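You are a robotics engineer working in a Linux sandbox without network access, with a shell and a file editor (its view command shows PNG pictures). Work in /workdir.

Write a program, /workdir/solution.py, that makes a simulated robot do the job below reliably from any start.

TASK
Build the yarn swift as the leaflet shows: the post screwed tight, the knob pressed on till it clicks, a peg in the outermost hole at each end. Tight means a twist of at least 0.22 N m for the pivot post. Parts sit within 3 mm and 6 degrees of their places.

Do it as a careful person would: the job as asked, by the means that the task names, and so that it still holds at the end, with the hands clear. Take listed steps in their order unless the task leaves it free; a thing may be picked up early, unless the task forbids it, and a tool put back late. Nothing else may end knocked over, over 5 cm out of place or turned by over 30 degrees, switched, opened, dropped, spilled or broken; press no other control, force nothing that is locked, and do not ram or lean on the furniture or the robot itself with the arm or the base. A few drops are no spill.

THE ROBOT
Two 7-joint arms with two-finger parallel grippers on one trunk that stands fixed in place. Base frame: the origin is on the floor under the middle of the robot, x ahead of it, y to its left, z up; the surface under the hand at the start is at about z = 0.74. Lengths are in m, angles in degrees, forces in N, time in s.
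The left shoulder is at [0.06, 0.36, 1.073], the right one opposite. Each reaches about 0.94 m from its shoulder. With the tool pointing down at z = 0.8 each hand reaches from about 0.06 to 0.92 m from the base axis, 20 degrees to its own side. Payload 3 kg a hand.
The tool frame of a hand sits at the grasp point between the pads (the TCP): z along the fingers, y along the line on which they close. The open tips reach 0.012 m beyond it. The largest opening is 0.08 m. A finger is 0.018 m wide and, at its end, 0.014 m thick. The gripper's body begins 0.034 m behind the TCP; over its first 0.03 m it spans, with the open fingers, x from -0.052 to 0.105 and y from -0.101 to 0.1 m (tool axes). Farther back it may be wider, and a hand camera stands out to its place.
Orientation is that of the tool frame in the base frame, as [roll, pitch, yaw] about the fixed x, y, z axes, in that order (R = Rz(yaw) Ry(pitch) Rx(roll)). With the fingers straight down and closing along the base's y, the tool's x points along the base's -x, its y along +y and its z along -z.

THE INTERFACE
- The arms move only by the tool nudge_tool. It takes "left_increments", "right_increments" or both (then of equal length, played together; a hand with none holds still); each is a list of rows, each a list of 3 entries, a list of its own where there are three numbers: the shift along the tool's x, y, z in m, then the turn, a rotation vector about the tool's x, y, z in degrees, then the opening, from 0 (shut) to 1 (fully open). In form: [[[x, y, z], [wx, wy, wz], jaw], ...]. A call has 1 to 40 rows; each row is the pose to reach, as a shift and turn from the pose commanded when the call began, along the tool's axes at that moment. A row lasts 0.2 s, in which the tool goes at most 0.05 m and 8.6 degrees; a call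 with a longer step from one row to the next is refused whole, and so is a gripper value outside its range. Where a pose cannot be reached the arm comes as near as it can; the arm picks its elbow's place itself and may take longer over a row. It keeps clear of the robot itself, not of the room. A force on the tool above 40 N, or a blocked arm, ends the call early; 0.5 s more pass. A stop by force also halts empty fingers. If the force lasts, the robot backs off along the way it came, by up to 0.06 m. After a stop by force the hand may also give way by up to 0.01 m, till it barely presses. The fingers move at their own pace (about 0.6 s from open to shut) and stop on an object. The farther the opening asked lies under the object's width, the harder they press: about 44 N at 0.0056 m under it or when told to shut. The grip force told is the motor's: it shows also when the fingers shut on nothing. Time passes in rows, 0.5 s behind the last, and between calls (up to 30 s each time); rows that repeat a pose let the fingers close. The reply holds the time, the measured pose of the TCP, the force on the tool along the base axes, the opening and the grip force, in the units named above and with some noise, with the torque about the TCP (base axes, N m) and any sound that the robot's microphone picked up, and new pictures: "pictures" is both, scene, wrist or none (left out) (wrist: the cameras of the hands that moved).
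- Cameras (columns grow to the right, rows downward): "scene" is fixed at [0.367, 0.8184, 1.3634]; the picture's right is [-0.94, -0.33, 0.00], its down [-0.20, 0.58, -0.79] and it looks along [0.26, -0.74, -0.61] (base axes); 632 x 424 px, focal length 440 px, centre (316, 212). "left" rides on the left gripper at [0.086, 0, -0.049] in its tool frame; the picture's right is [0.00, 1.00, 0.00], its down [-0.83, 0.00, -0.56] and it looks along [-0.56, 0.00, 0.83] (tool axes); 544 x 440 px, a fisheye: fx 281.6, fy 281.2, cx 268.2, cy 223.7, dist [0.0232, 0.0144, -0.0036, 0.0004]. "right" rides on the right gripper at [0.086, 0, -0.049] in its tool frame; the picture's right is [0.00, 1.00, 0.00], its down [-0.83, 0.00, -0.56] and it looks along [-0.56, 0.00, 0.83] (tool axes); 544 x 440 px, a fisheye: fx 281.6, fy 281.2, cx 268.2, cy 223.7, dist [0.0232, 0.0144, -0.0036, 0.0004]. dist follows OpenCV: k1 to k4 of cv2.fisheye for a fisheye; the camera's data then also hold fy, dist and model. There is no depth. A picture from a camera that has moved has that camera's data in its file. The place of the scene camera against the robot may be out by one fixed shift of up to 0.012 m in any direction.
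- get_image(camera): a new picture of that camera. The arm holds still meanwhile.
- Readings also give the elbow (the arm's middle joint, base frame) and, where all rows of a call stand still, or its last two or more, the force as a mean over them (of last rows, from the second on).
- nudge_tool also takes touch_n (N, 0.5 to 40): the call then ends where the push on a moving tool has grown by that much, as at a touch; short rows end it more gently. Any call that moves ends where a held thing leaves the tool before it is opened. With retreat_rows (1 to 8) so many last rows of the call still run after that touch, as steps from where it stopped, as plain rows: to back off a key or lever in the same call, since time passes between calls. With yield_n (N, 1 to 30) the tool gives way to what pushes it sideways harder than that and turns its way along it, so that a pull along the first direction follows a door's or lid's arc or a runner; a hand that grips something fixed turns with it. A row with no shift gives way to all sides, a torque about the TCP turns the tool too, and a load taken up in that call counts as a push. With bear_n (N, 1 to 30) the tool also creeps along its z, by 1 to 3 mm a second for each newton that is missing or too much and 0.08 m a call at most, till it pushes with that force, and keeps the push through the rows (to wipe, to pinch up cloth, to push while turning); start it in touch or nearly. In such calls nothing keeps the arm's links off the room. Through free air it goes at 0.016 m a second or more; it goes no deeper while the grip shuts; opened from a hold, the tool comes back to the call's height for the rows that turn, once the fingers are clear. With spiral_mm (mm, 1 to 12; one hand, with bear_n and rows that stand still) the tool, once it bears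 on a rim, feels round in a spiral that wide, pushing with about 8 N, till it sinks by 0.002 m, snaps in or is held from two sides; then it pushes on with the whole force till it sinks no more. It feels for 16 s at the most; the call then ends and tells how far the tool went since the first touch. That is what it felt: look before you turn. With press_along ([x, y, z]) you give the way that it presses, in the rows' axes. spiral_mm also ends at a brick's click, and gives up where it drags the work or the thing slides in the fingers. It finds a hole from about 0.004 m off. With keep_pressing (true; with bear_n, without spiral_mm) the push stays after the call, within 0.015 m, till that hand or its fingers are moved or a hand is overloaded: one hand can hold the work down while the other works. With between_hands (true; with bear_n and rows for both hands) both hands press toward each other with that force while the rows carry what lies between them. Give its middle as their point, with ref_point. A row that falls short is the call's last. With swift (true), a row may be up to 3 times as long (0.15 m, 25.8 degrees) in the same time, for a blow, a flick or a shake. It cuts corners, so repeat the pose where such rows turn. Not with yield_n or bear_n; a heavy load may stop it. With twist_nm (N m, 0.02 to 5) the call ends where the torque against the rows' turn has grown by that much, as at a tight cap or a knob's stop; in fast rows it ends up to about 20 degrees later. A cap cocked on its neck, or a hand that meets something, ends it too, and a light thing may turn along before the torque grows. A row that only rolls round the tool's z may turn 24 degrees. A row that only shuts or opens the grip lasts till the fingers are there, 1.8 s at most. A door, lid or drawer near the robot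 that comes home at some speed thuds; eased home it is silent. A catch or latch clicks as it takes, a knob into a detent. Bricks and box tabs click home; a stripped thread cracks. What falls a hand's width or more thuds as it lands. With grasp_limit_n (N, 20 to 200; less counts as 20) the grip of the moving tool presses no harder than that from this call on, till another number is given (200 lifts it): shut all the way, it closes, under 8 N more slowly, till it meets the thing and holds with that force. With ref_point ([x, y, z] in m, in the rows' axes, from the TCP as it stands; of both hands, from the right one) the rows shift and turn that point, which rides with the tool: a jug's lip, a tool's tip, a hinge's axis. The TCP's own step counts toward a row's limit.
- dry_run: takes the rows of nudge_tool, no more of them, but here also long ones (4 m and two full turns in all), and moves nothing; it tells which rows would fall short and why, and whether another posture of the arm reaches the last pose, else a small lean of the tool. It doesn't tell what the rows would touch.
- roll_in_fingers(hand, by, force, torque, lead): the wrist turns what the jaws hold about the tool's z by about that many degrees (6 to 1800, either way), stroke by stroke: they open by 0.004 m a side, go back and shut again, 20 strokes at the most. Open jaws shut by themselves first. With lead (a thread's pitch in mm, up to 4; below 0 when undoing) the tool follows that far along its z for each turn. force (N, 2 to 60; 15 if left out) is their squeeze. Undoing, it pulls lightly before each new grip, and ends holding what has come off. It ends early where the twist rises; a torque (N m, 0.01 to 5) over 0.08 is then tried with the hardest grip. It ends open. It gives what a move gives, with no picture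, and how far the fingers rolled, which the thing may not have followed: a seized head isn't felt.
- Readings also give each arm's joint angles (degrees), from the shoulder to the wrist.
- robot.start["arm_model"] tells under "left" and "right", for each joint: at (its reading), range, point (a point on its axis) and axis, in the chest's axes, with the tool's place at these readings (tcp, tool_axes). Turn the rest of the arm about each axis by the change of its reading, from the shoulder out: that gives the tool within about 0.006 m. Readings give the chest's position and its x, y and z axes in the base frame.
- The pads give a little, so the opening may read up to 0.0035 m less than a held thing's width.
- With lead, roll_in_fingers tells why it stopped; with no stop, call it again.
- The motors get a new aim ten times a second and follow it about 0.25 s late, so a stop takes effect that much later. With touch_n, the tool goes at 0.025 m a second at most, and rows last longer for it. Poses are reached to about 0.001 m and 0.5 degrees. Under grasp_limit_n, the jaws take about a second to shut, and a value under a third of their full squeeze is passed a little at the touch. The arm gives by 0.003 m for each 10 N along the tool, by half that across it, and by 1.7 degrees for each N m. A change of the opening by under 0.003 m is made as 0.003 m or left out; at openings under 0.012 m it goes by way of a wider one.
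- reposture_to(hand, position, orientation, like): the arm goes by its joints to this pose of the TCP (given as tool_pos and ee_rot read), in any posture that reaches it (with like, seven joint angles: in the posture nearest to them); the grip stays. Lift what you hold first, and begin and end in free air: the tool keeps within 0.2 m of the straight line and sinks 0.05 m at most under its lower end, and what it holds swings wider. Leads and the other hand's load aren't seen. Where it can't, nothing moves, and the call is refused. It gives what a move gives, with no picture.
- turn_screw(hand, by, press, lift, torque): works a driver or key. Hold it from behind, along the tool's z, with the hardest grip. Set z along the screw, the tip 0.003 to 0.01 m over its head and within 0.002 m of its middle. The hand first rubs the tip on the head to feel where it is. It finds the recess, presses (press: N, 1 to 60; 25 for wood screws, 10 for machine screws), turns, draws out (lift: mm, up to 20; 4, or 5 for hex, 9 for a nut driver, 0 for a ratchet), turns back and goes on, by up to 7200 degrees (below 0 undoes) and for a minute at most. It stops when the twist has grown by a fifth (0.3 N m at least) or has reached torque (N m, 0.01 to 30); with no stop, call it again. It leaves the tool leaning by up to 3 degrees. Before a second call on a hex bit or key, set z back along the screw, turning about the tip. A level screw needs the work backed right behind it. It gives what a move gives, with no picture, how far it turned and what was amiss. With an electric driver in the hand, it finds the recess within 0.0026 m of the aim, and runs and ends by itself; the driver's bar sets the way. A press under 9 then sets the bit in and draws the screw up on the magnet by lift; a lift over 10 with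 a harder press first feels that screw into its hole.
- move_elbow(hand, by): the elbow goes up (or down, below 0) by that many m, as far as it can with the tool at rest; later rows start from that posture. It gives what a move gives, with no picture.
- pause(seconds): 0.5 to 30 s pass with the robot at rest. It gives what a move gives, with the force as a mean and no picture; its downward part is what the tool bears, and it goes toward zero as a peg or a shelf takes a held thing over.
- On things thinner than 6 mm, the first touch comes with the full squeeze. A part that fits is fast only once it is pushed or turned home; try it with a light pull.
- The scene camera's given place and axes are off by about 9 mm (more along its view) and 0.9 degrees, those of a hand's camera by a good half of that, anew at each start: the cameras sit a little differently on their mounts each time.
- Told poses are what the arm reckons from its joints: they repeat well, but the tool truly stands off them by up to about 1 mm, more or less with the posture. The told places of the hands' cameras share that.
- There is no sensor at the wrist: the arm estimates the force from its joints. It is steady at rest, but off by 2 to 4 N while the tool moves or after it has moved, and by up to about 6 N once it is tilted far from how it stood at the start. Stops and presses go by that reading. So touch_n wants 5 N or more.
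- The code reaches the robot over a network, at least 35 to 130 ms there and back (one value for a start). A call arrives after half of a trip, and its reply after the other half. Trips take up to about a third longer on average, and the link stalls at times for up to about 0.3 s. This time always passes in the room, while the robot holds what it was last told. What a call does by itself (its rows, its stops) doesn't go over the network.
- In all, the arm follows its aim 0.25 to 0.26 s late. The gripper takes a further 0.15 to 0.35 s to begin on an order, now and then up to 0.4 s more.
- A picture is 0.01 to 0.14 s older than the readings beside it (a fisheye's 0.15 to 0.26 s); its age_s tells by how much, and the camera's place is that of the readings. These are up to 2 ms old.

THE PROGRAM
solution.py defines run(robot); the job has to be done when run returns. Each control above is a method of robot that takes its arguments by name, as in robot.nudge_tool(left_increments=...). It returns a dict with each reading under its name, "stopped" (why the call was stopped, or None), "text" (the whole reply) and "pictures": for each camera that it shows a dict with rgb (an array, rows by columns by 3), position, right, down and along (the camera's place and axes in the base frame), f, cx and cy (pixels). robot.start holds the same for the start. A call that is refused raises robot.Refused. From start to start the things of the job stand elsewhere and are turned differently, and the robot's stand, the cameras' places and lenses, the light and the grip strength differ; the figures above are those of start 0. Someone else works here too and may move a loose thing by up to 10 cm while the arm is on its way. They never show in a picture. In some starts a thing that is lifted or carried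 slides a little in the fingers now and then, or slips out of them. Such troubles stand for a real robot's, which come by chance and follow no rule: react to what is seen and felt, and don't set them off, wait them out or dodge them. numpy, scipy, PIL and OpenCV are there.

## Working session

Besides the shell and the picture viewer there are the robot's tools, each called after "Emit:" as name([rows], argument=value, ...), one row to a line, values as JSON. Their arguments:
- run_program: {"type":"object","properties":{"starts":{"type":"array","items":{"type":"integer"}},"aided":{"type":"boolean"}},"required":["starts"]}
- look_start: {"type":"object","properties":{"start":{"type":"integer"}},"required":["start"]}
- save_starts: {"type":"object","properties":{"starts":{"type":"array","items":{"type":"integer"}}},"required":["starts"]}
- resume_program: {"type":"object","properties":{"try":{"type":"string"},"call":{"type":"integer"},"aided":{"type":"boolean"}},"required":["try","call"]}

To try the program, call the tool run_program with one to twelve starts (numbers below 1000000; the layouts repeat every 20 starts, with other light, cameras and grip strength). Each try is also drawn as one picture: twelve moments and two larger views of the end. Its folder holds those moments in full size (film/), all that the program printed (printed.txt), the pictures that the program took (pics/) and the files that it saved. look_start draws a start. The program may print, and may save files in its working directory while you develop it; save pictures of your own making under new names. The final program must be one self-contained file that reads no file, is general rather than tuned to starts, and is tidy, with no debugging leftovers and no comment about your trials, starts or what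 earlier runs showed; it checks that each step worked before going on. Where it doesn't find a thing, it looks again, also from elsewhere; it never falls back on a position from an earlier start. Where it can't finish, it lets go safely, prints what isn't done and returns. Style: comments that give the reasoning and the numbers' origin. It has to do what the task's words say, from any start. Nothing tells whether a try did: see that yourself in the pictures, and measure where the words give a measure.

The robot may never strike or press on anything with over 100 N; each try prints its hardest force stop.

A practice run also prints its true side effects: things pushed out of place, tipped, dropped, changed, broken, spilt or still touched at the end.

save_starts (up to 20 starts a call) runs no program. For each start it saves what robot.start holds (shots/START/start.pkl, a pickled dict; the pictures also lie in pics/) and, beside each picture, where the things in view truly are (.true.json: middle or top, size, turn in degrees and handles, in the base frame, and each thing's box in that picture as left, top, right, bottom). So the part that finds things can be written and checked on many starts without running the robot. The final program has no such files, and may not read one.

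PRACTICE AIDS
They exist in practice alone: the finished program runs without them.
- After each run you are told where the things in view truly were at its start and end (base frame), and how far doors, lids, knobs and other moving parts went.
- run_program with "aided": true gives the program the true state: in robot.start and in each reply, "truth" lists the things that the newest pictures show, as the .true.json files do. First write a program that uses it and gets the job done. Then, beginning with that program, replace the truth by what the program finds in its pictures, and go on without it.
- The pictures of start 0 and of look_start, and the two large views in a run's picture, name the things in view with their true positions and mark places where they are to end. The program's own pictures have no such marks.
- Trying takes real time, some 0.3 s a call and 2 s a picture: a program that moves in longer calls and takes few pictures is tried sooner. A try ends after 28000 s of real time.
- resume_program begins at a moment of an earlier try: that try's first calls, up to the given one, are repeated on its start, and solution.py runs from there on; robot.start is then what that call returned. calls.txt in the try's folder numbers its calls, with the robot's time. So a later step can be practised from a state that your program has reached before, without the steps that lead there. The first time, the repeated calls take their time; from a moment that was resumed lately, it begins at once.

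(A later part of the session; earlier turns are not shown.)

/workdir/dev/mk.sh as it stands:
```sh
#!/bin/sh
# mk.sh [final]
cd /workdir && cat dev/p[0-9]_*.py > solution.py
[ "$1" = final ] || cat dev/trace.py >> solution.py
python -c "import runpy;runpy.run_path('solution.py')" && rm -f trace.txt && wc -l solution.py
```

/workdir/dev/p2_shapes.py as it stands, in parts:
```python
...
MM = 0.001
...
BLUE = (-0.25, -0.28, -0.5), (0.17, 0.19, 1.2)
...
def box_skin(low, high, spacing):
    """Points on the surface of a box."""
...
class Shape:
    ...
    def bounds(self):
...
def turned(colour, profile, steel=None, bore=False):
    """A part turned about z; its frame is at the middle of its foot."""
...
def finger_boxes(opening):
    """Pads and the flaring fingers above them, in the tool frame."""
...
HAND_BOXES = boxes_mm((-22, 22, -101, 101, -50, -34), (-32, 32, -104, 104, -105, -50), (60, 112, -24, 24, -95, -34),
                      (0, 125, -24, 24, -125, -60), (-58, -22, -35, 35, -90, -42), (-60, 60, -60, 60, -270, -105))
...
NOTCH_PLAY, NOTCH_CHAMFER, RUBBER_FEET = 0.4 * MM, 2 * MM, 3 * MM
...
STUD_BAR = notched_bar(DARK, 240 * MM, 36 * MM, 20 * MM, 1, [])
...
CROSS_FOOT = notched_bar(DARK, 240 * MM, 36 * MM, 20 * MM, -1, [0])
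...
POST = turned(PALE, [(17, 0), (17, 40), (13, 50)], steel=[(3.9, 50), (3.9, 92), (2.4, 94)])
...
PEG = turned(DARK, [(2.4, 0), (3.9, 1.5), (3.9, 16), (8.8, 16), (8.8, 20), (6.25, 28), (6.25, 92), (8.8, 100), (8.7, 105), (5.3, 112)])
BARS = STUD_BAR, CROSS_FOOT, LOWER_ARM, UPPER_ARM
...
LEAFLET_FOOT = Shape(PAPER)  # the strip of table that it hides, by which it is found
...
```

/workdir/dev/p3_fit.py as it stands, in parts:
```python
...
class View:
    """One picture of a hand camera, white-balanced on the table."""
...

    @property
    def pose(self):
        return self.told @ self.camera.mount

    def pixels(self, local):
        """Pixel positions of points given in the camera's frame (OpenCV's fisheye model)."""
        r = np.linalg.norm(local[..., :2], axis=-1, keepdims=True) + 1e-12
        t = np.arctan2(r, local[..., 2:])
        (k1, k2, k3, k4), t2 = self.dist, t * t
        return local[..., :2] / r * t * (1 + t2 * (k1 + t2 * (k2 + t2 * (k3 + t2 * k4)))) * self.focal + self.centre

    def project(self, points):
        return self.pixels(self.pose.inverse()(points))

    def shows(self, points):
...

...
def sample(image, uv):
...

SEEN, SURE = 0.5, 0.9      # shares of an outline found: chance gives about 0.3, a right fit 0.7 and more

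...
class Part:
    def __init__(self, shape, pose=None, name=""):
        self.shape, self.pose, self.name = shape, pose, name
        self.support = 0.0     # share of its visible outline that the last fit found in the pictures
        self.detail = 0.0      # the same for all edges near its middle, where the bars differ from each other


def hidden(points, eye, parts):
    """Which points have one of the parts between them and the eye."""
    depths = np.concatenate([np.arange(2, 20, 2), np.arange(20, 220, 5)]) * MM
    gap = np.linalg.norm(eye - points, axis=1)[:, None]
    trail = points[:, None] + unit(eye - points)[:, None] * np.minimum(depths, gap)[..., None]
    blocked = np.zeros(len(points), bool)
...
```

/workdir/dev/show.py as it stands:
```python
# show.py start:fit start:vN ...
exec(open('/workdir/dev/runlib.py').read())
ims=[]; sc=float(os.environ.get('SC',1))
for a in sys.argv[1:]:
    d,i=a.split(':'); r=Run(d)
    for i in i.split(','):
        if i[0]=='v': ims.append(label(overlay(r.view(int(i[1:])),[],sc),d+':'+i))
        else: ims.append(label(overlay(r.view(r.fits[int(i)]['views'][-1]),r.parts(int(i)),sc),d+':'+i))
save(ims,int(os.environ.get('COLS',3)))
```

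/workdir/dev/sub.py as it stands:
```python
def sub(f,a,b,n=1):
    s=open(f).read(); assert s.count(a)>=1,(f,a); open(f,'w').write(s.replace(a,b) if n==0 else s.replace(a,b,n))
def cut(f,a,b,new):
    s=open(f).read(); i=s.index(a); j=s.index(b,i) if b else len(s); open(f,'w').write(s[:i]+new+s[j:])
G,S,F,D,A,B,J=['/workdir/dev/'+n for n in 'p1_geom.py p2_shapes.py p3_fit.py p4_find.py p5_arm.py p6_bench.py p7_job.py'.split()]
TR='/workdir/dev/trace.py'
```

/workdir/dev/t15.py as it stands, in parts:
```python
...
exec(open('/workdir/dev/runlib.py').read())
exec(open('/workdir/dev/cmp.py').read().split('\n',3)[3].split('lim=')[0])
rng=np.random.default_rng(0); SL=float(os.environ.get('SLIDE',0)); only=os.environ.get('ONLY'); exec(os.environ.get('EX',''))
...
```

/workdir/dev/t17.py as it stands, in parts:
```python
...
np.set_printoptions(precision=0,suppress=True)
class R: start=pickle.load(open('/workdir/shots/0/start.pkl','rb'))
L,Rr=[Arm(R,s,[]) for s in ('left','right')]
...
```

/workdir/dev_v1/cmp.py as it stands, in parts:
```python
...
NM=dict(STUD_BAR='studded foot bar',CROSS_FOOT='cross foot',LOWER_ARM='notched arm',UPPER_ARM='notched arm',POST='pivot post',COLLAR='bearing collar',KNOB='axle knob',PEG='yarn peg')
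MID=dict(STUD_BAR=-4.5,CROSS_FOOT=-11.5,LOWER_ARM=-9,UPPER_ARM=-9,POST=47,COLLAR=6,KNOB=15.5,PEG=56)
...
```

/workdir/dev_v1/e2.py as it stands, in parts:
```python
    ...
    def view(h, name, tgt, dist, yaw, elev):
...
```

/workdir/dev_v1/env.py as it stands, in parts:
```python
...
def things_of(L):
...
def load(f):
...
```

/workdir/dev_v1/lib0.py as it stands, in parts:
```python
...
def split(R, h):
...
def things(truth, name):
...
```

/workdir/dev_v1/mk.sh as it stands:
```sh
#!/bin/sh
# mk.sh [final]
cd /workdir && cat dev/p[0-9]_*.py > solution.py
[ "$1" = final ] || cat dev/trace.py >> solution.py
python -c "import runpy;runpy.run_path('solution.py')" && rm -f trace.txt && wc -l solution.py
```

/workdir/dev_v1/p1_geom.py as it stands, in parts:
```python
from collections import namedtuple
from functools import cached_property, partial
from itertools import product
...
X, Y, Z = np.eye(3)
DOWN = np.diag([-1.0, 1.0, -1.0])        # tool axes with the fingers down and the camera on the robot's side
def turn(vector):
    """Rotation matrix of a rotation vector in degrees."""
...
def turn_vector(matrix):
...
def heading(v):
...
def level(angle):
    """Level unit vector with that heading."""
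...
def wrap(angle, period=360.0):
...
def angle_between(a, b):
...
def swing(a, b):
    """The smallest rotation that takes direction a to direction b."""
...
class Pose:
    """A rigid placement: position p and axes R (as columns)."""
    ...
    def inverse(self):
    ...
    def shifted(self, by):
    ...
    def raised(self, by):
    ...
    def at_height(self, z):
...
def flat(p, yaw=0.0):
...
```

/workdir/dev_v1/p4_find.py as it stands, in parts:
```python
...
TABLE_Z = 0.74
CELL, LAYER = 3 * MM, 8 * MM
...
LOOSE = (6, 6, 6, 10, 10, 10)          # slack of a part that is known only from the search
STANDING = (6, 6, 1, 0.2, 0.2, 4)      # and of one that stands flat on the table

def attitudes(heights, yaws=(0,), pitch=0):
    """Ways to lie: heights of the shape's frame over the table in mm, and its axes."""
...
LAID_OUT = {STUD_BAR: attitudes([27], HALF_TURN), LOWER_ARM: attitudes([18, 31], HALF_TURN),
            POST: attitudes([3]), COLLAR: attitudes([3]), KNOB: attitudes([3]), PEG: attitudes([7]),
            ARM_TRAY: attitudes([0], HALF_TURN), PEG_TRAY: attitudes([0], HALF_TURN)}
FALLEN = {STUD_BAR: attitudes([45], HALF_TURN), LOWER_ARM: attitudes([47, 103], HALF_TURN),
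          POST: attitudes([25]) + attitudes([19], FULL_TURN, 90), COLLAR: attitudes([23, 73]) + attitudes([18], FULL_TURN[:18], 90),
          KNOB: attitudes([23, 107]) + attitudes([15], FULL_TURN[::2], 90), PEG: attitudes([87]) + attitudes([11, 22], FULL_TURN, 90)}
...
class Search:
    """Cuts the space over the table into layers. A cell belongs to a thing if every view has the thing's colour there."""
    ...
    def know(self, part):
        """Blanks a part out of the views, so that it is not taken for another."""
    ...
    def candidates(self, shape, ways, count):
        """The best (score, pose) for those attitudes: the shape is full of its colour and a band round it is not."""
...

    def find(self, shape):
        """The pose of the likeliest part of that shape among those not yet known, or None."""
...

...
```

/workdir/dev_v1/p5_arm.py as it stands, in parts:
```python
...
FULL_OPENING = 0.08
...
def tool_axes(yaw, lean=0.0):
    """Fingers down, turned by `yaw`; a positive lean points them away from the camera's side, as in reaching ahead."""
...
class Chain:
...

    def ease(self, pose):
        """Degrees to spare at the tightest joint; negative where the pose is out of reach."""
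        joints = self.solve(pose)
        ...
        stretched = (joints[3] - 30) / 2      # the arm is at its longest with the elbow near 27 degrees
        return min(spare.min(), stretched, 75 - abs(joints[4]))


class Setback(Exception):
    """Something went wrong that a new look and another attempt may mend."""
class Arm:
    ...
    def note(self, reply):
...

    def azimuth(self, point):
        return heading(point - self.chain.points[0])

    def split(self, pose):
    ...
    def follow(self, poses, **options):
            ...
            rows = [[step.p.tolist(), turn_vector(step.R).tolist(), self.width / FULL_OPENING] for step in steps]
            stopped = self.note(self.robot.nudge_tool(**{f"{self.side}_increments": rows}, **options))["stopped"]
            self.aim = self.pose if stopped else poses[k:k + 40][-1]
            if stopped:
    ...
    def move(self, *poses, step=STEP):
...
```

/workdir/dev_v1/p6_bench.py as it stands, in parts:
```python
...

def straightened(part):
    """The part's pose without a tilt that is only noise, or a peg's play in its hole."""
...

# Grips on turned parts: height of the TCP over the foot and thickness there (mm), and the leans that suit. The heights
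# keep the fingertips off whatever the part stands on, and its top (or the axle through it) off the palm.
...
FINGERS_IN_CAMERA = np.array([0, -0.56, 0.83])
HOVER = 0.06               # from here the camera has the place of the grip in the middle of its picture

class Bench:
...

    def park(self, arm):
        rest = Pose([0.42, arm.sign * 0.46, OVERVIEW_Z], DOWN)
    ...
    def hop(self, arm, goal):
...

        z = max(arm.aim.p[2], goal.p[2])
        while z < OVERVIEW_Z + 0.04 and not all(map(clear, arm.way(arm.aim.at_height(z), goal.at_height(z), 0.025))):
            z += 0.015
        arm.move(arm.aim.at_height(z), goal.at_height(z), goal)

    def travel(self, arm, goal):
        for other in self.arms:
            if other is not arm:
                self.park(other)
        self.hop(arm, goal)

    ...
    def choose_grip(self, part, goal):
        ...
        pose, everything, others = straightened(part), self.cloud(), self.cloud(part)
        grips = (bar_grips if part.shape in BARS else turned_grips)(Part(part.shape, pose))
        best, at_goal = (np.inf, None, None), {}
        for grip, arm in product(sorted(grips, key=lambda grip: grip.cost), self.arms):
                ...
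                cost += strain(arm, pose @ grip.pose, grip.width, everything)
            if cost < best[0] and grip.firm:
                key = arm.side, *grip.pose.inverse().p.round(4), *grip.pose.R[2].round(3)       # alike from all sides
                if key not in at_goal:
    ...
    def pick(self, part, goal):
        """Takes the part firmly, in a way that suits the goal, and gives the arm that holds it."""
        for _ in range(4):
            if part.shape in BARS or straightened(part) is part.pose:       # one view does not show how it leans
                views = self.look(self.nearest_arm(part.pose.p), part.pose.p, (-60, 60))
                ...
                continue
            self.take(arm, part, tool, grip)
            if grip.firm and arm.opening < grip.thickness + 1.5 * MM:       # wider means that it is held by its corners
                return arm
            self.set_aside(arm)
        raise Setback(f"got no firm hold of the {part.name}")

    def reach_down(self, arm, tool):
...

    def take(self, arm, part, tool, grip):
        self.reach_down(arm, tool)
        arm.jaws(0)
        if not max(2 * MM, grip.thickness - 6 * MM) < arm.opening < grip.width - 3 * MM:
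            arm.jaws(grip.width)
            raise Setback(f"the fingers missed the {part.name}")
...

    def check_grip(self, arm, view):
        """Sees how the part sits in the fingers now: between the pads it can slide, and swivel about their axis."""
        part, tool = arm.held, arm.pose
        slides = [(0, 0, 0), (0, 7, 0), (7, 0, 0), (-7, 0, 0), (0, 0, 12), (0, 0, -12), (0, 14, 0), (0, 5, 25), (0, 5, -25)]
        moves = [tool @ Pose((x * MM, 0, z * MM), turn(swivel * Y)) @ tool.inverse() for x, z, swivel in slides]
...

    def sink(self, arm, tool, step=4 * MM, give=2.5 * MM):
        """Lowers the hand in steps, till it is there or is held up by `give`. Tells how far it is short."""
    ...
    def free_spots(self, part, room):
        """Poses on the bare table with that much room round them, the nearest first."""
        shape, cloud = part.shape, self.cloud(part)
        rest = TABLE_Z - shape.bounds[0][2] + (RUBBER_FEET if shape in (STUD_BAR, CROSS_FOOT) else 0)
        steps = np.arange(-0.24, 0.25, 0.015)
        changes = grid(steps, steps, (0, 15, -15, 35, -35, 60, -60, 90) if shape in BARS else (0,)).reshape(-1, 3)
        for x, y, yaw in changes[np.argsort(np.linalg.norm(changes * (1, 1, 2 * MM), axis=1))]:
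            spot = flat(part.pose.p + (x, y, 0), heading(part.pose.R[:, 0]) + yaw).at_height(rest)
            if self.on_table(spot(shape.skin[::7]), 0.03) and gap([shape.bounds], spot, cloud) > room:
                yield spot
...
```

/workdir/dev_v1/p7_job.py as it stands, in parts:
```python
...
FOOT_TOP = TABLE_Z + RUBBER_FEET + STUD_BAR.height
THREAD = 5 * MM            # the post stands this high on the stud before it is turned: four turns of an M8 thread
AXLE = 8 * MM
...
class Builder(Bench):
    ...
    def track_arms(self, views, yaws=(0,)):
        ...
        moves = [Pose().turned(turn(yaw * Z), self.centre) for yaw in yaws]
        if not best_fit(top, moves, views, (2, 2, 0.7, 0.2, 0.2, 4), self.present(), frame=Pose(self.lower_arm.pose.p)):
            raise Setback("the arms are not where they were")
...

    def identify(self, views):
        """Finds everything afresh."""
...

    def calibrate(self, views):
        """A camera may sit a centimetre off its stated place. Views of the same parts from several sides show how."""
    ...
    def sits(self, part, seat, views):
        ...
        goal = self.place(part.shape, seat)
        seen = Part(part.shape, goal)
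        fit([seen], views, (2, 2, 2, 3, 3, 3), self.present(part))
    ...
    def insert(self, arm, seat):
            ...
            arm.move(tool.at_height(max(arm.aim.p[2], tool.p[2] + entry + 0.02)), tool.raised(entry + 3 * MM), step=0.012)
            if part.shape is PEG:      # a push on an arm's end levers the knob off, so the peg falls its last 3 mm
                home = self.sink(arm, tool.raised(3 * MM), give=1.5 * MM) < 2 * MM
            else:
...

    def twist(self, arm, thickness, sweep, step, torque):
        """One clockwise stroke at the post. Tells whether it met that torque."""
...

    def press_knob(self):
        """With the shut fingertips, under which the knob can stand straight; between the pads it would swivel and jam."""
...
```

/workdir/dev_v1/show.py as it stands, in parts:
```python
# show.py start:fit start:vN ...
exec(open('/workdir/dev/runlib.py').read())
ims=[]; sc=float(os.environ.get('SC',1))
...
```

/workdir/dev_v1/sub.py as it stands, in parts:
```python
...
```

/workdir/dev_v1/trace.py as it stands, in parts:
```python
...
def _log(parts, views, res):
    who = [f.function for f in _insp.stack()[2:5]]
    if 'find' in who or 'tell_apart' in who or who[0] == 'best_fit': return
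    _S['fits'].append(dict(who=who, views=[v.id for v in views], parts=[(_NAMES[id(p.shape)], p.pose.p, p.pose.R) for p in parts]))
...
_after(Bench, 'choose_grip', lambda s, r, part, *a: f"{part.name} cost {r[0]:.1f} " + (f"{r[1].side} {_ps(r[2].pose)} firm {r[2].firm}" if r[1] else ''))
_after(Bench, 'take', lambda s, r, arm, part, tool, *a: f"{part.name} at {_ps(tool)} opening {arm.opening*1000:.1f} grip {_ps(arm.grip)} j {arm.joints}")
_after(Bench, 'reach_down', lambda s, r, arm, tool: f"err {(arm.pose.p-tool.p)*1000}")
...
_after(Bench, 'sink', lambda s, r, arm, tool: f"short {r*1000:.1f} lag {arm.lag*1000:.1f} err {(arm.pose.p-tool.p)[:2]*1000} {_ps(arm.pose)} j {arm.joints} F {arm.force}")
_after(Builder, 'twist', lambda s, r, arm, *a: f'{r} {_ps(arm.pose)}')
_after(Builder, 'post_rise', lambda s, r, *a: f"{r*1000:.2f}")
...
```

View /workdir/v/s.png

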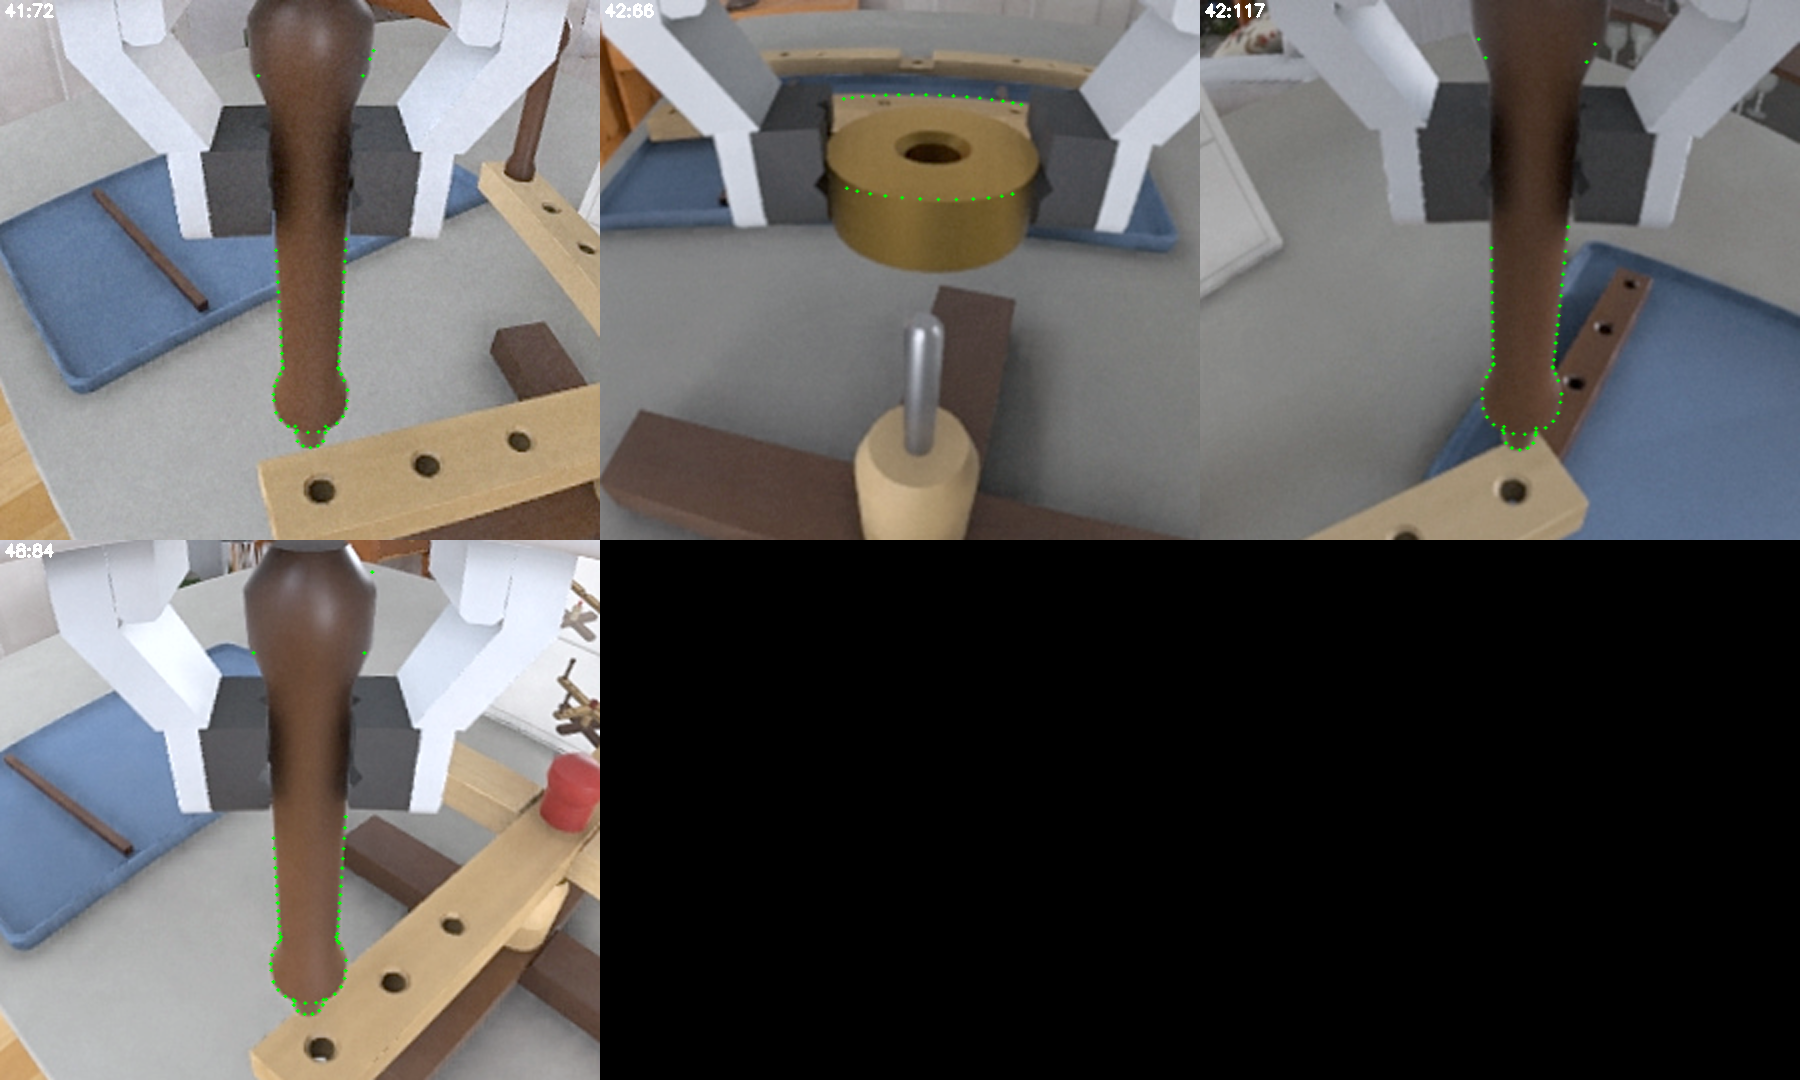

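```bash
cd /workdir && python - <<'E'
exec(open('dev/sub.py').read())
# ---- p3
sub(F,'''        self.support = 0.0     # share''','''        self.handled = False   # once it has been lifted it may have been dropped, and lie any way up
        self.support = 0.0     # share''')
# ---- p4
sub(G,"from functools import","from copy import copy\nfrom functools import")
cut(D,"    def find(self, shape):",None,'''    def find(self, thing):
        """The likeliest pose of a thing that is not yet known, or None."""
        shape = thing.shape
        if not self.views[0].camera.calibrated:        # edges cannot be matched yet
            return next((pose for _, pose in self.candidates(shape, LAID_OUT[shape], 1)), None)
        best = 0.15, None       # score times support: look-alikes stay under 0.13, real parts mostly pass 0.3
        for ways in filter(None, (LAID_OUT[shape], FALLEN.get(shape))):
            for score, pose in self.candidates(shape, ways, 3):
                trial = thing.at(pose)
                if score > best[0] and settle(trial, self.views, self.known) and score * trial.support > best[0]:
                    best = score * trial.support, trial.pose
            if best[1] and not thing.handled:
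                break
        return best[1]

    def tell_apart(self, a, b):
        """Two bars of one size differ only at the notch: gives each the place where that fits better."""
        straight, crossed = (a.at(a.pose), b.at(b.pose)), (a.at(b.pose), b.at(a.pose))
        for part in straight + crossed:
            settle(part, self.views, [other for other in self.known if other not in (a, b)])
        a.pose, b.pose = (part.pose for part in max(straight, crossed, key=lambda pair: pair[0].detail + pair[1].detail))


def roll_of(pose):
    return np.degrees(np.arctan2(pose.R[2, 1], pose.R[2, 2]))


def settle(part, views, others):
    """Fits a loose thing whose pose is known only roughly. Tells whether it was seen."""
    pose, attempt = part.pose, partial(best_fit, [part], views=views, others=others, reaches=(12, 10, 8, 5, 3, 2.5))
    if part.shape.colour is BLUE:
        return attempt([Pose()], slack=STANDING)
    if part.shape in BARS:      # a bar may lean on a tray's rim along its whole length
        rolls = (0, 180, 90, -90, 22, -22, 158, -158) if part.handled else (0, 22, -22)
        return attempt([Pose().turned(turn((roll - roll_of(pose)) * pose.R[:, 0]), pose(-10 * MM * Z)) for roll in rolls], slack=LOOSE)
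    if part.shape is not PEG and pose.R[2, 2] > 0.8:       # a squat part's tilt is hard to see, so upright is tried first
        if attempt([Pose().turned(swing(pose.R[:, 2], Z), pose.p)], slack=UPRIGHT) and part.support > CLEAR:
            return True
        part.pose = pose
    return attempt([Pose()], slack=LOOSE)
''')
sub(D,"STANDING = (6, 6, 1, 0.2, 0.2, 4)      # and of one that stands flat on the table","UPRIGHT = (6, 6, 6, 0.2, 0.2, 4)       # of one that stands on something level\nSTANDING = (6, 6, 1, 0.2, 0.2, 4)      # and of one that stands on the table itself")
sub(F,"SEEN, SURE = 0.5, 0.9      #","SEEN, CLEAR, SURE = 0.5, 0.75, 0.9      #")
sub(F,'''where the bars differ from each other
''','''where the bars differ from each other

    def at(self, pose):
        """A stand-in with which that pose can be tried."""
        twin = copy(self)
        twin.pose = pose
        return twin
''')
# ---- p5
sub(A,'''    def ease(self, pose):
        """Degrees to spare at the tightest joint; negative where the pose is out of reach."""''','''    def ease(self, pose, sideways=75):
        """Degrees to spare at the tightest joint, with the forearm rolled by `sideways` at most; negative if out of reach."""''')
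sub(A,"75 - abs(joints[4])","sideways - abs(joints[4])")
sub(A,'''    def azimuth(self, point):
        return heading(point - self.chain.points[0])
''','''    @property
    def wind_up(self):
        """The twist that holds the hand back from a clockwise turn, in N m. The arm gives 1.7 degrees for each."""
        return turn_vector(self.pose.R @ self.aim.R.T)[2] / 1.7

    def azimuth(self, point):
        return heading(point - self.chain.points[0])

    def within_reach(self, pose):
        """The pose, drawn toward the shoulder as far as it has to be."""
        nearer = (pose.shifted(-by * level(self.azimuth(pose.p))) for by in np.arange(0, 0.1, 0.01))
        return next((near for near in nearer if self.chain.ease(near) > 3), pose)
''')
sub(A,'''            stopped = self.note(self.robot.nudge_tool(**{f"{self.side}_increments": rows}, **options))["stopped"]
''','''            reply = self.note(self.robot.nudge_tool(**{f"{self.side}_increments": rows}, **options))
            stopped = reply["stopped"] or ("out of reach" if "out of reach" in reply["text"] else None)
''')
# ---- p6
cut(B,"def straightened(part):","# Grips on turned parts",'''def quarter_roll(part):
    """By how many degrees, in whole quarter turns, a bar lies rolled off its proper underside."""
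    return 90 * round(roll_of(part.pose) / 90) if part.shape in BARS else 0


def straightened(part):
    """The part's pose without a tilt that is only noise, or a peg's play in its hole."""
    bar, up = part.shape in BARS, part.pose.R @ turn(-quarter_roll(part) * X) @ Z
    if angle_between(up, Z) > (2 if bar else 7):
        return part.pose
    return part.pose.turned(swing(up, Z), part.pose((0 if bar else 0.73) * part.shape.height * Z))


def bar_grips(part):
    """Across the bar and close beside the notch, with 9 mm between a finger and the bar that is to cross it."""
    shape, quarter = part.shape, quarter_roll(part)
    roll, beside = roll_of(part.pose) - quarter, shape.width / 2 / MM + 18
    width, height = (shape.height, shape.width) if quarter % 180 else (shape.width, shape.height)
    sides = (-1,) if quarter else (1, -1)       # 1: the camera is over the notch; -1 leaves that way free for the other hand
    for skew in np.arange(0, abs(roll) + 1, 7) * np.sign(roll):        # the hand is too wide to follow every roll
        across = width * np.cos(np.radians(skew)) + height * abs(np.sin(np.radians(skew)))
        middle = Pose(-shape.height / 2 * Z, turn(-(quarter + skew) * X))
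        for yaw, side, offset, lean, depth in product((0, 180), sides, (beside, 52, 72, 100), (0, 8, -12, -25), (5, 3, 0, -3, -6, -8.5)):
            firm = depth > -5 and abs(skew) < 10 and offset < 80
            cost = (offset - beside) / 15 + (side < 0) + abs(lean) / 10 + (5 - depth) / 3 + abs(skew) / 4 + 8 * (not firm)
            pose = middle @ Pose(side * offset * MM * level(yaw) + (height / 2 - depth * MM) * Z, tool_axes(yaw, lean))
            yield Grip(cost, pose, across + 2 * FINGER_ROOM, width, firm)


''')
sub(B,'''        z = max(arm.aim.p[2], goal.p[2])
        while z < OVERVIEW_Z + 0.04 and not all(map(clear, arm.way(arm.aim.at_height(z), goal.at_height(z), 0.025))):
            z += 0.015
        arm.move(arm.aim.at_height(z), goal.at_height(z), goal)
''','''        z = max(arm.aim.p[2], goal.p[2])
        while z < OVERVIEW_Z + 0.04 and not all(map(clear, arm.way(arm.aim.at_height(z), goal.at_height(z), 0.025))):
            z += 0.015
        arm.move(*[arm.within_reach(end.at_height(z)) for end in (arm.aim, goal) if end.p[2] < z], goal)
''')
sub(B,'''(Part(part.shape, pose))
        best, at_goal''','''(part.at(pose))
        best, at_goal''')
sub(B,"            if cost < best[0] and grip.firm:\n","            if cost < best[0] and grip.firm and not quarter_roll(part):\n")
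sub(B,"        for _ in range(4):\n            if part.shape in BARS or","        for _ in range(5):\n            if part.shape in BARS or")
sub(B,'''held by its corners
                return arm
''','''held by its corners
                if not quarter_roll(part):
                    return arm
                arm = self.turn_over(arm)
''')
sub(B,'''            self.take(arm, part, tool, grip)
''','''            self.reach_down(arm, tool)
            self.grasp(arm, part, straightened(part), grip)
            arm.move(backed_off(arm.aim, 0.025), step=6 * MM)
''')
cut(B,"    def take(self, arm","    def check_grip",'''    def grasp(self, arm, part, pose, grip):
        arm.jaws(0)
        part.handled = True
        if not max(2 * MM, grip.thickness - 6 * MM) < arm.opening < grip.width - 3 * MM:
            arm.jaws(grip.width)
            raise Setback(f"the fingers missed the {part.name}")
        held = arm.pose.inverse() @ pose
        arm.held, arm.grip = part, held.shifted(-held(grip.pose.p)[1] * Y)       # the jaws centre it

    def turn_over(self, giver):
        """Passes a bar that lay on its side or back to the other hand, which takes it from its top. Gives that hand."""
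        bar, taker = giver.held, self.other(giver)
        self.travel(giver, Pose(MEETING, DOWN))
        self.check_grip(giver, giver.view())
        toward = turn(-giver.sign * angle_between(giver.grip.R[:, 2], -Z) / 2 * X)       # each hand rolls half the way
        hand = np.concatenate([box_skin(low, high, 8 * MM) for low, high in HAND_BOXES + finger_boxes(FULL_OPENING)])
        options = []
        for spin, yaw, side in product((0, 180), (0, 180), (1, -1)):
            give = Pose(MEETING, toward @ tool_axes(spin))
            grip = Grip(0, Pose(side * 72 * MM * X - 5 * MM * Z, tool_axes(yaw)), 0.06, bar.shape.width, True)
            take = give @ giver.grip @ grip.pose
            if take.R[1, 2] * taker.sign < 0 and hand_gap(take, grip.width, give(hand)) > 0.02:
                options.append((min(giver.chain.ease(give, 150), taker.chain.ease(take, 150)), give, take, grip))
        ease, give, take, grip = max(options, key=lambda option: option[0], default=(0, None, None, None))
        if ease < 3:
            raise Setback(f"the {bar.name} cannot be turned over as it is held")
        back = Pose(-0.08 * Z)
        taker.width = grip.width
        giver.move(give)
        taker.move(take @ back)
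        taker.move(take, step=8 * MM)
        try:
            self.grasp(taker, bar, bar.pose, grip)
        except Setback:
            taker.move(take @ back, step=0.015)
            raise
        giver.held = None
        giver.jaws(grip.width)
        giver.move(give @ back, step=0.015)
        self.travel(taker, Pose(MEETING, DOWN))
        self.check_grip(taker, taker.view())
        return taker

''')
sub(B,"slides = [(0, 0, 0), (0, 7, 0), (7, 0, 0), (-7, 0, 0), (0, 0, 12), (0, 0, -12), (0, 14, 0), (0, 5, 25), (0, 5, -25)]",
"slides = [(0, 0, 0), (0, 7, 0), (0, 14, 0)] + [(side * x, z, side * swivel) for side in (1, -1)\n                                                       for x, z, swivel in ((7, 0, 0), (5, 5, 0), (0, 0, 12), (0, 5, 25))]")
sub(B,'''    def park(self, arm):''','''    def other(self, arm):
        return next(other for other in self.arms if other is not arm)

    def park(self, arm):''')
sub(B,'''        for other in self.arms:
            if other is not arm:
                self.park(other)
''','''        self.park(self.other(arm))
''')
sub(B,"HOVER = 0.06 ","MEETING = np.array([0.52, 0, OVERVIEW_Z])      # where one hand passes a bar to the other\nHOVER = 0.06 ")
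sub(B,'''        shape, cloud = part.shape, self.cloud(part)
        rest = TABLE_Z - shape.bounds[0][2] + (RUBBER_FEET if shape in (STUD_BAR, CROSS_FOOT) else 0)
''','''        shape, cloud, lying = part.shape, self.cloud(part), Pose(R=turn(quarter_roll(part) * X))
        rest = TABLE_Z - lying(shape.skin)[:, 2].min() + RUBBER_FEET * (shape in (STUD_BAR, CROSS_FOOT) and not quarter_roll(part))
''')
sub(B,"+ yaw).at_height(rest)\n","+ yaw).at_height(rest) @ lying\n")
sub(B,"step=4 * MM, give=2.5 * MM","step=4 * MM, give=3.5 * MM")
# ---- p7
cut(J,"    def twist(self","    def press_knob",'''    def hold_post(self, arm, thickness, press):
        """Grips the post and bears down on it, about 2 N for each mm, as the loose foot would spin with it otherwise."""
        arm.jaws(0)
        if abs(arm.opening - thickness) > 4 * MM:
            raise Setback("the fingers missed the post")
        arm.follow([arm.aim.raised(-press * share) for share in (1 / 3, 2 / 3, 1)])

    def turn_post(self, arm, sweep, rows):
        """Clockwise, as seen from above."""
        stopped = arm.follow([arm.aim.turned(turn(-sweep * (k + 1) / rows * Z), arm.aim.p) for k in range(rows)])
        if stopped:
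            raise Setback(f"the {arm.side} hand was stopped ({stopped})")

    def run_post_down(self):
        """Spins the post down by its axle. That slips in the fingers once the post is seated, so a stroke too many does no harm."""
        for _ in range(3):
            arm, grip = self.post_hand(70 * MM, 0, STROKE)
            self.reach_post(arm, grip, AXLE)
            start = arm.aim
            for _ in range(int(self.built[self.post].p[2] / PITCH * 360 / STROKE) + 3):
                arm.move(start)
                self.hold_post(arm, AXLE, 4.5 * MM)
                self.turn_post(arm, STROKE, 20)
                self.release(arm)
            self.let_go(arm)
            if self.post_rise(arm) < 0.9 * MM:
                return
        raise Setback("the post does not go down")

    def wrench(self, arm, press):
        """One short stroke at the post's wood, which ends early at twice the twist asked for. Gives the twist that it met."""
        self.hold_post(arm, POST.width, press)
        slack = arm.wind_up
        for _ in range(12):
            self.turn_post(arm, SHORT_STROKE / 12, 2)
            if arm.wind_up - slack > 2 * TIGHT:
                break
        loaded = arm.wind_up
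        self.release(arm)
        return loaded - max(slack, arm.wind_up)

    def tighten_post(self):
        """The thin axle would slip in the fingers, so a leaning hand takes the wood."""
        firm = 0
        for stroke in range(14):
            arm, grip = self.post_hand(32 * MM, -45, SHORT_STROKE)
            self.reach_post(arm, grip, POST.width)
            firm += self.wrench(arm, min(6 + stroke / 2, 9) * MM) > TIGHT + 0.1       # the gauge scatters by 0.04 N m
            self.let_go(arm)
            if firm == 2:         # the second shows that the first has held
                if self.post_rise(arm) > 1.5 * MM:
                    raise Setback("the post is tight but not down")
                self.built[self.post] = flat((0, 0, 0))
                return self.arrange(self.centre)
        raise Setback("the post does not get tight")

''')
cut(J,"THREAD = 5","RESTS =",'''PITCH = 1.25 * MM          # an M8 thread
THREAD = 4 * PITCH         # the post stands this high on the stud before it is turned
AXLE = 8 * MM
TIGHT = 0.22               # N m, as the task says
STROKE, SHORT_STROKE = 150, 30       # degrees that the wrist can turn at a time with the hand upright, and leaning
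''')
sub(J,'''so the peg falls its last 3 mm
                home = self.sink(arm, tool.raised(3 * MM), give''','''so the peg falls its last 4 mm
                home = self.sink(arm, tool.raised(4 * MM), give''')
cut(J,"    def identify(self","    def calibrate",'''    def identify(self, views, afresh=True):
        """Finds everything; unless `afresh`, only what is no longer where it was."""
        search = Search(views)
        self.table = cv2.distanceTransform(search.table, cv2.DIST_L2, 5) * CELL
        self.leaflet.pose = next((pose for _, pose in search.candidates(LEAFLET_FOOT, attitudes([0], range(-60, 61, 3)), 1)), None)
        lost = {thing: thing.pose for thing in self.things if thing not in self.built and thing is not self.leaflet}
        for thing in lost:
            thing.pose = None
        if self.built:
            self.find_foot(search)

        def still_there(thing):
            trial = thing.at(lost[thing])
            return trial.pose if trial.pose and settle(trial, views, search.known) and trial.support > CLEAR else None

        # A part that is stuck half way on is in no pose that the search knows, so its last pose is tried in any case.
        for way in (search.find, still_there) if afresh else (still_there, search.find):
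            for thing in [thing for thing in lost if not thing.pose]:
                thing.pose = way(thing)
                if thing.pose:
                    search.know(thing)
        for twins in (self.stud_bar, self.cross_foot), (self.lower_arm, self.upper_arm):
            if views[0].camera.calibrated and all(part in lost and part.pose for part in twins):
                search.tell_apart(*twins)

    def find_foot(self, search):
        """Finds what is built. A cross looks much the same after a quarter turn, so the least turn is taken."""
        places = [flat(pose.p, self.foot_yaw + wrap(heading(pose.R[:, 0]) - self.foot_yaw, 90)).at_height(FOOT_TOP)
                  for _, pose in search.candidates(STUD_BAR, LAID_OUT[STUD_BAR], 3)]
        self.track_foot(search.views, [Pose()] + [place @ self.stud_bar.pose.inverse() for place in places])
        if self.lower_arm in self.built:
            self.track_arms(search.views, sorted(range(-180, 180, 6), key=abs))
        for part in self.built:
            search.know(part)

    def survey(self, attempt):
        """Every second attempt distrusts what was known."""
        views = self.overview(attempt)
        self.identify(views, afresh=attempt % 2 == 0)
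        if not views[0].camera.calibrated:
            self.calibrate(views)

''')
sub(J,"(2, 2, 0.7, 0.2, 0.2, 4)","(2, 2, 0.3, 0.2, 0.2, 4)")
sub(J,"seen = Part(part.shape, goal)","seen = part.at(goal)")
sub(TR,'''_after(Bench, 'take', lambda s, r, arm, part, tool, *a: f"{part.name} at {_ps(tool)}''','''_after(Bench, 'grasp', lambda s, r, arm, part, *a: f"{part.name} at {_ps(arm.pose)}''')
sub(TR,"_after(Builder, 'twist', lambda s, r, arm, *a: f'{r} {_ps(arm.pose)}')","_after(Builder, 'wrench', lambda s, r, arm, *a: f'{r:.2f} {_ps(arm.pose)} j {arm.joints} wind {np.array(_S.pop(\"w\"))*10}')\n_tp = Builder.turn_post\ndef _turn_post(s, arm, sweep, rows):\n    _tp(s, arm, sweep, rows)\n    if sweep < 10: _S.setdefault('w', []).append(arm.wind_up)\nBuilder.turn_post = _turn_post")
sub(TR,"if 'find' in who or 'tell_apart' in who","if 'find' in who or 'tell_apart' in who or 'still_there' in who")
E
dev/mk.sh; sed -n 1,12p dev/cmp.py
```

```text
1594 solution.py
# cmp.py runs/021_*  : fitted positions against the truth
exec(open('/workdir/dev/env.py').read())
np.set_printoptions(precision=1)
NM=dict(STUD_BAR='studded foot bar',CROSS_FOOT='cross foot',LOWER_ARM='notched arm',UPPER_ARM='notched arm',POST='pivot post',COLLAR='bearing collar',KNOB='axle knob',PEG='yarn peg')
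MID=dict(STUD_BAR=-4.5,CROSS_FOOT=-11.5,LOWER_ARM=-9,UPPER_ARM=-9,POST=47,COLLAR=6,KNOB=15.5,PEG=56)
lim=float(os.environ.get('LIM',2.5)); E={}
for d in sys.argv[1:]:
    if not os.path.exists(d+'/log.pkl'): continue
    L=pickle.load(open(d+'/log.pkl','rb'))
    for i,f in enumerate(L['fits']):
        if f['who'][0]=='calibrate' or not f['views'] or f['parts'][0][0] not in NM: continue
        n,p,R=f['parts'][0]; tr=L['views'][f['views'][-1]]['truth']; tr=tr['things'] if isinstance(tr,dict) else tr
```

```bash
cd /workdir && cat > dev/t16.py <<'E'
# offline first survey on logged views; then re-identify from the 8 overview views
exec(open('/workdir/dev/runlib.py').read())
exec(open('/workdir/dev/cmp.py').read().split('\n',3)[3].split('lim=')[0])
class R: start=pickle.load(open('/workdir/shots/0/start.pkl','rb'))
def report(b,T,tag):
    out=[];worst=0
    for p in b.things[:11]:
        n=[k for k in NM if globals()[k] is p.shape][0]
        if not p.pose: out.append(n+' missing'); continue
        c=p.pose(MID[n]*MM*Z); C=[t for t in T if t['name']==NM[n] and (n not in('LOWER_ARM','UPPER_ARM') or (t['tilt']>90)==(n=='UPPER_ARM'))]
        t=min(C,key=lambda t:np.linalg.norm(c-t['centre'])); e=(c-t['centre'])*1000; tl=angle_between(p.pose.R[:,2],Z)-min(t['tilt'],180-t['tilt'])
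        worst=max(worst,np.linalg.norm(e))
        if np.linalg.norm(e)>3 or abs(tl)>4: out.append(f'{n} {e} tilt {tl:.0f}')
    print(tag,f'worst {worst:.1f} cpu {time.process_time()-t0:.0f}',out,flush=True)
_ta=Search.tell_apart
def ta(s,a,b):
    _ta(s,a,b); X=[a.at(a.pose),b.at(b.pose),a.at(b.pose),b.at(a.pose)]
    for p in X: settle(p,s.views,[o for o in s.known if o not in(a,b)])
    M.append(X[0].detail+X[1].detail-X[2].detail-X[3].detail)
for d in sys.argv[1:]:
    t0=time.process_time(); L=pickle.load(open(d+'/log.pkl','rb')); b=Builder(R); C={a.side:a.camera for a in b.arms}; M=[]
    n=max(max(f['views']) for f in L['fits'] if f['who'][0]=='calibrate')+1
    V=[];T=[]
    for l in L['views'][:n]:
        pic=dict(l['pic']); pic['rgb']=cv2.imdecode(pic['rgb'],1); V.append(View(pic,C[l['cam']],Pose(*l['tool']),l['opening']))
    T=things_of(L['views'][:n]); rest=[V[8:]]
    b.overview=lambda a:V[:8]; b.look=lambda *a:rest.pop() if rest else []
    Search.tell_apart=_ta
    b.survey(0); report(b,T,d[-2:]+' first')
    Search.tell_apart=ta
    b.survey(1); report(b,T,'   trust'); 
    Search.tell_apart=_ta
    b.survey(2); report(b,T,f'   afresh {np.array(M)*100}')
E
(OMP_NUM_THREADS=1 python dev/t16.py runs/021_start4[0-8] > /tmp/a.txt 2>&1 & OMP_NUM_THREADS=1 python dev/t16.py runs/021_start49 runs/021_start5* > /tmp/b.txt 2>&1; wait); cat /tmp/a.txt /tmp/b.txt
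```

```text
40 first worst 6.2 cpu 65 ['UPPER_ARM missing', 'LOWER_ARM missing', 'PEG [-0.4 -0.3 -6.2] tilt 3']
   trust worst 3.3 cpu 81 ['UPPER_ARM missing', 'LOWER_ARM missing', 'PEG [-1.7 -0.5 -2.8] tilt 4']
   afresh [88.] worst 3.3 cpu 99 ['UPPER_ARM missing', 'LOWER_ARM missing', 'PEG [-1.7 -0.5 -2.7] tilt 4']
41 first worst 1.5 cpu 62 []
   trust worst 1.8 cpu 69 []
   afresh [91.  96.7] worst 186.1 cpu 88 ['UPPER_ARM [181.2 -42.8   0.9] tilt 1']
42 first worst 1.0 cpu 57 []
   trust worst 1.7 cpu 63 []
   afresh [ 83.4 104.8] worst 1.7 cpu 79 []
44 first worst 1.8 cpu 68 []
   trust worst 2.3 cpu 75 []
   afresh [84.7 97.6] worst 2.3 cpu 91 []
47 first worst 1.2 cpu 62 []
   trust worst 1.3 cpu 68 []
   afresh [ 79.7 100.1] worst 1.3 cpu 84 []
48 first worst 5.6 cpu 57 ['PEG [-0.5 -0.4 -5.5] tilt 1']
   trust worst 1.7 cpu 64 []
   afresh [ 87.3 107.8] worst 2.6 cpu 80 []
49 first worst 1.1 cpu 61 []
   trust worst 1.3 cpu 66 []
   afresh [94.8 79.1] worst 1.3 cpu 81 []
50 first worst 1.4 cpu 58 []
   trust worst 2.2 cpu 64 []
   afresh [79.9 96.5] worst 4.2 cpu 80 ['PEG [-0.4 -3.2 -2.7] tilt 3']
51 first worst 1.5 cpu 61 []
   trust worst 1.8 cpu 69 []
   afresh [92.8 79.5] worst 1.8 cpu 84 []
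57 first worst 1.8 cpu 57 []
   trust worst 2.7 cpu 63 []
   afresh [ 82.1 105.9] worst 3.8 cpu 80 ['PEG [-3.3  0.4 -1. ] tilt 4', 'PEG [-3.3  0.8 -1.6] tilt 4']
58 first worst 1.1 cpu 58 []
   trust worst 1.2 cpu 66 []
   afresh [98.8 99.8] worst 1.2 cpu 82 []
59 first worst 1.4 cpu 62 []
   trust worst 2.0 cpu 67 []
   afresh [77.6 91.4] worst 1.9 cpu 80 []
```

```bash
cd /workdir && grep -A15 "identify" runs/021_start40/trace.txt | grep -E "ARM|PEG |ident" | head -24 | tail -8; python - <<'E'
exec(open('/workdir/dev/runlib.py').read())
for d in sorted(glob.glob('runs/021_*')):
    r=Run(d); V=[r.view(i) for i in range(20)]; T=things_of(r.L['views'][:20]); out={}
    for name,dz,offs in (('notched arm',.009,(-.06,.06,-.04,.04,.145,-.145)),('cross foot',.0115,(-.06,.06,-.04,.04)),('pivot post',-.02,(0,)),('yarn peg',.045,(0,)),('axle knob',.005,(0,)),('bearing collar',.006,(.011,-.011))):
        P=np.array([np.array(t['centre'])+dz*Z+o*level(t['yaw']) for t in T if t['name']==name for o in offs])
        for side in 'left','right':
            c=[]
            for v in V:
                if v.camera is r.C[side]:
                    s=v.shows(P)
                    if s.any(): c+=list(np.log((sample(v.rgb,v.project(P[s])).astype(float)+2)/(v.table_level+2)))
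            if c: R_,G_,B_=np.median(c,0); out[name[-4:]+side[0]]=f'{(R_-G_)*100:.0f},{(G_-B_)*100:.0f},{G_*100:.0f}'
    print(d[-2:],' '.join(f'{k}:{v}' for k,v in out.items() if k[:4] in (' arm','foot',' peg')),[ (c.tint*100).round() for c in r.C.values()])
E
python dev/show.py 021_start40:v2,v3,v12
```

```text
[45 t104 c80] fit#4 settle<identify [17, 18, 19] True ARM_TRAY [ 504.3 -247.5  738.4] y-7.4 up[-0.1 -0.4] 0.55
[45 t104 c82] identify 
     UPPER_ARM None
     LOWER_ARM None
     PEG [ 657.2 -198.6  746.7] y3.8 up[-0.1  0. ]
     PEG [ 654.  -198.   739.9] y3.2 up[ 2.7 -0.5]
     PEG [ 651.3 -243.4  746.8] y-2.5 up[0.2 0.2]
     PEG [ 647.2 -243.   740.9] y-0.3 up[ 3.5 -0.3]
40  arml:18,28,2  armr:19,27,1 footl:31,20,-83 footr:33,22,-84  pegl:35,13,-102  pegr:26,10,-84 [array([ 98., 100.,  92.], dtype=float32), array([ 97., 100.,  93.], dtype=float32)]
41  arml:17,30,1  armr:19,32,0 footl:30,20,-79 footr:30,18,-76  pegr:27,13,-75 [array([100., 100.,  92.], dtype=float32), array([101., 100.,  92.], dtype=float32)]
42  arml:16,27,5  armr:17,32,2 footl:27,13,-69 footr:30,16,-74  pegl:30,17,-98  pegr:30,9,-82 [array([102., 100.,  93.], dtype=float32), array([ 99., 100.,  94.], dtype=float32)]
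44  arml:19,34,4  armr:15,28,2 footl:31,19,-81 footr:32,18,-72  pegl:38,25,-114  pegr:29,19,-89 [array([ 98., 100.,  91.], dtype=float32), array([ 98., 100.,  93.], dtype=float32)]
47  arml:19,32,-1 footl:30,17,-87 footr:31,16,-84  pegl:36,19,-106  pegr:28,18,-78 [array([101., 100.,  94.], dtype=float32), array([ 98., 100.,  98.], dtype=float32)]
48  arml:15,27,10  armr:14,27,7 footl:27,14,-79 footr:26,15,-73  pegl:34,27,-104  pegr:27,13,-72 [array([100., 100.,  95.], dtype=float32), array([103., 100.,  95.], dtype=float32)]
49  arml:19,32,3  armr:15,26,7 footl:34,16,-81 footr:29,17,-73  pegl:34,24,-100  pegr:33,13,-81 [array([ 99., 100.,  95.], dtype=float32), array([103., 100.,  94.], dtype=float32)]
50  arml:17,31,4  armr:8,24,12 footl:32,19,-82 footr:28,14,-67  pegl:38,22,-99  pegr:27,13,-77 [array([102., 100.,  90.], dtype=float32), array([106., 100.,  92.], dtype=float32)]
51  arml:17,32,5  armr:16,30,15 footl:28,19,-80 footr:29,17,-72  pegl:39,30,-89  pegr:32,14,-98 [array([102., 100.,  91.], dtype=float32), array([100., 100.,  93.], dtype=float32)]
57  arml:16,31,3  armr:16,31,0 footl:32,19,-78 footr:26,16,-73  pegl:27,22,-91  pegr:30,11,-73 [array([105., 100.,  88.], dtype=float32), array([105., 100.,  90.], dtype=float32)]
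58  arml:16,33,5  armr:16,31,10 footl:25,13,-67 footr:5,3,-24  pegl:36,32,-93  pegr:28,15,-75 [array([101., 100.,  90.], dtype=float32), array([ 99., 100.,  86.], dtype=float32)]
59  arml:19,29,3  armr:14,23,7 footl:32,18,-72 footr:30,16,-72  pegl:35,23,-110  pegr:28,13,-92 [array([102., 100.,  95.], dtype=float32), array([103., 100.,  94.], dtype=float32)]
```

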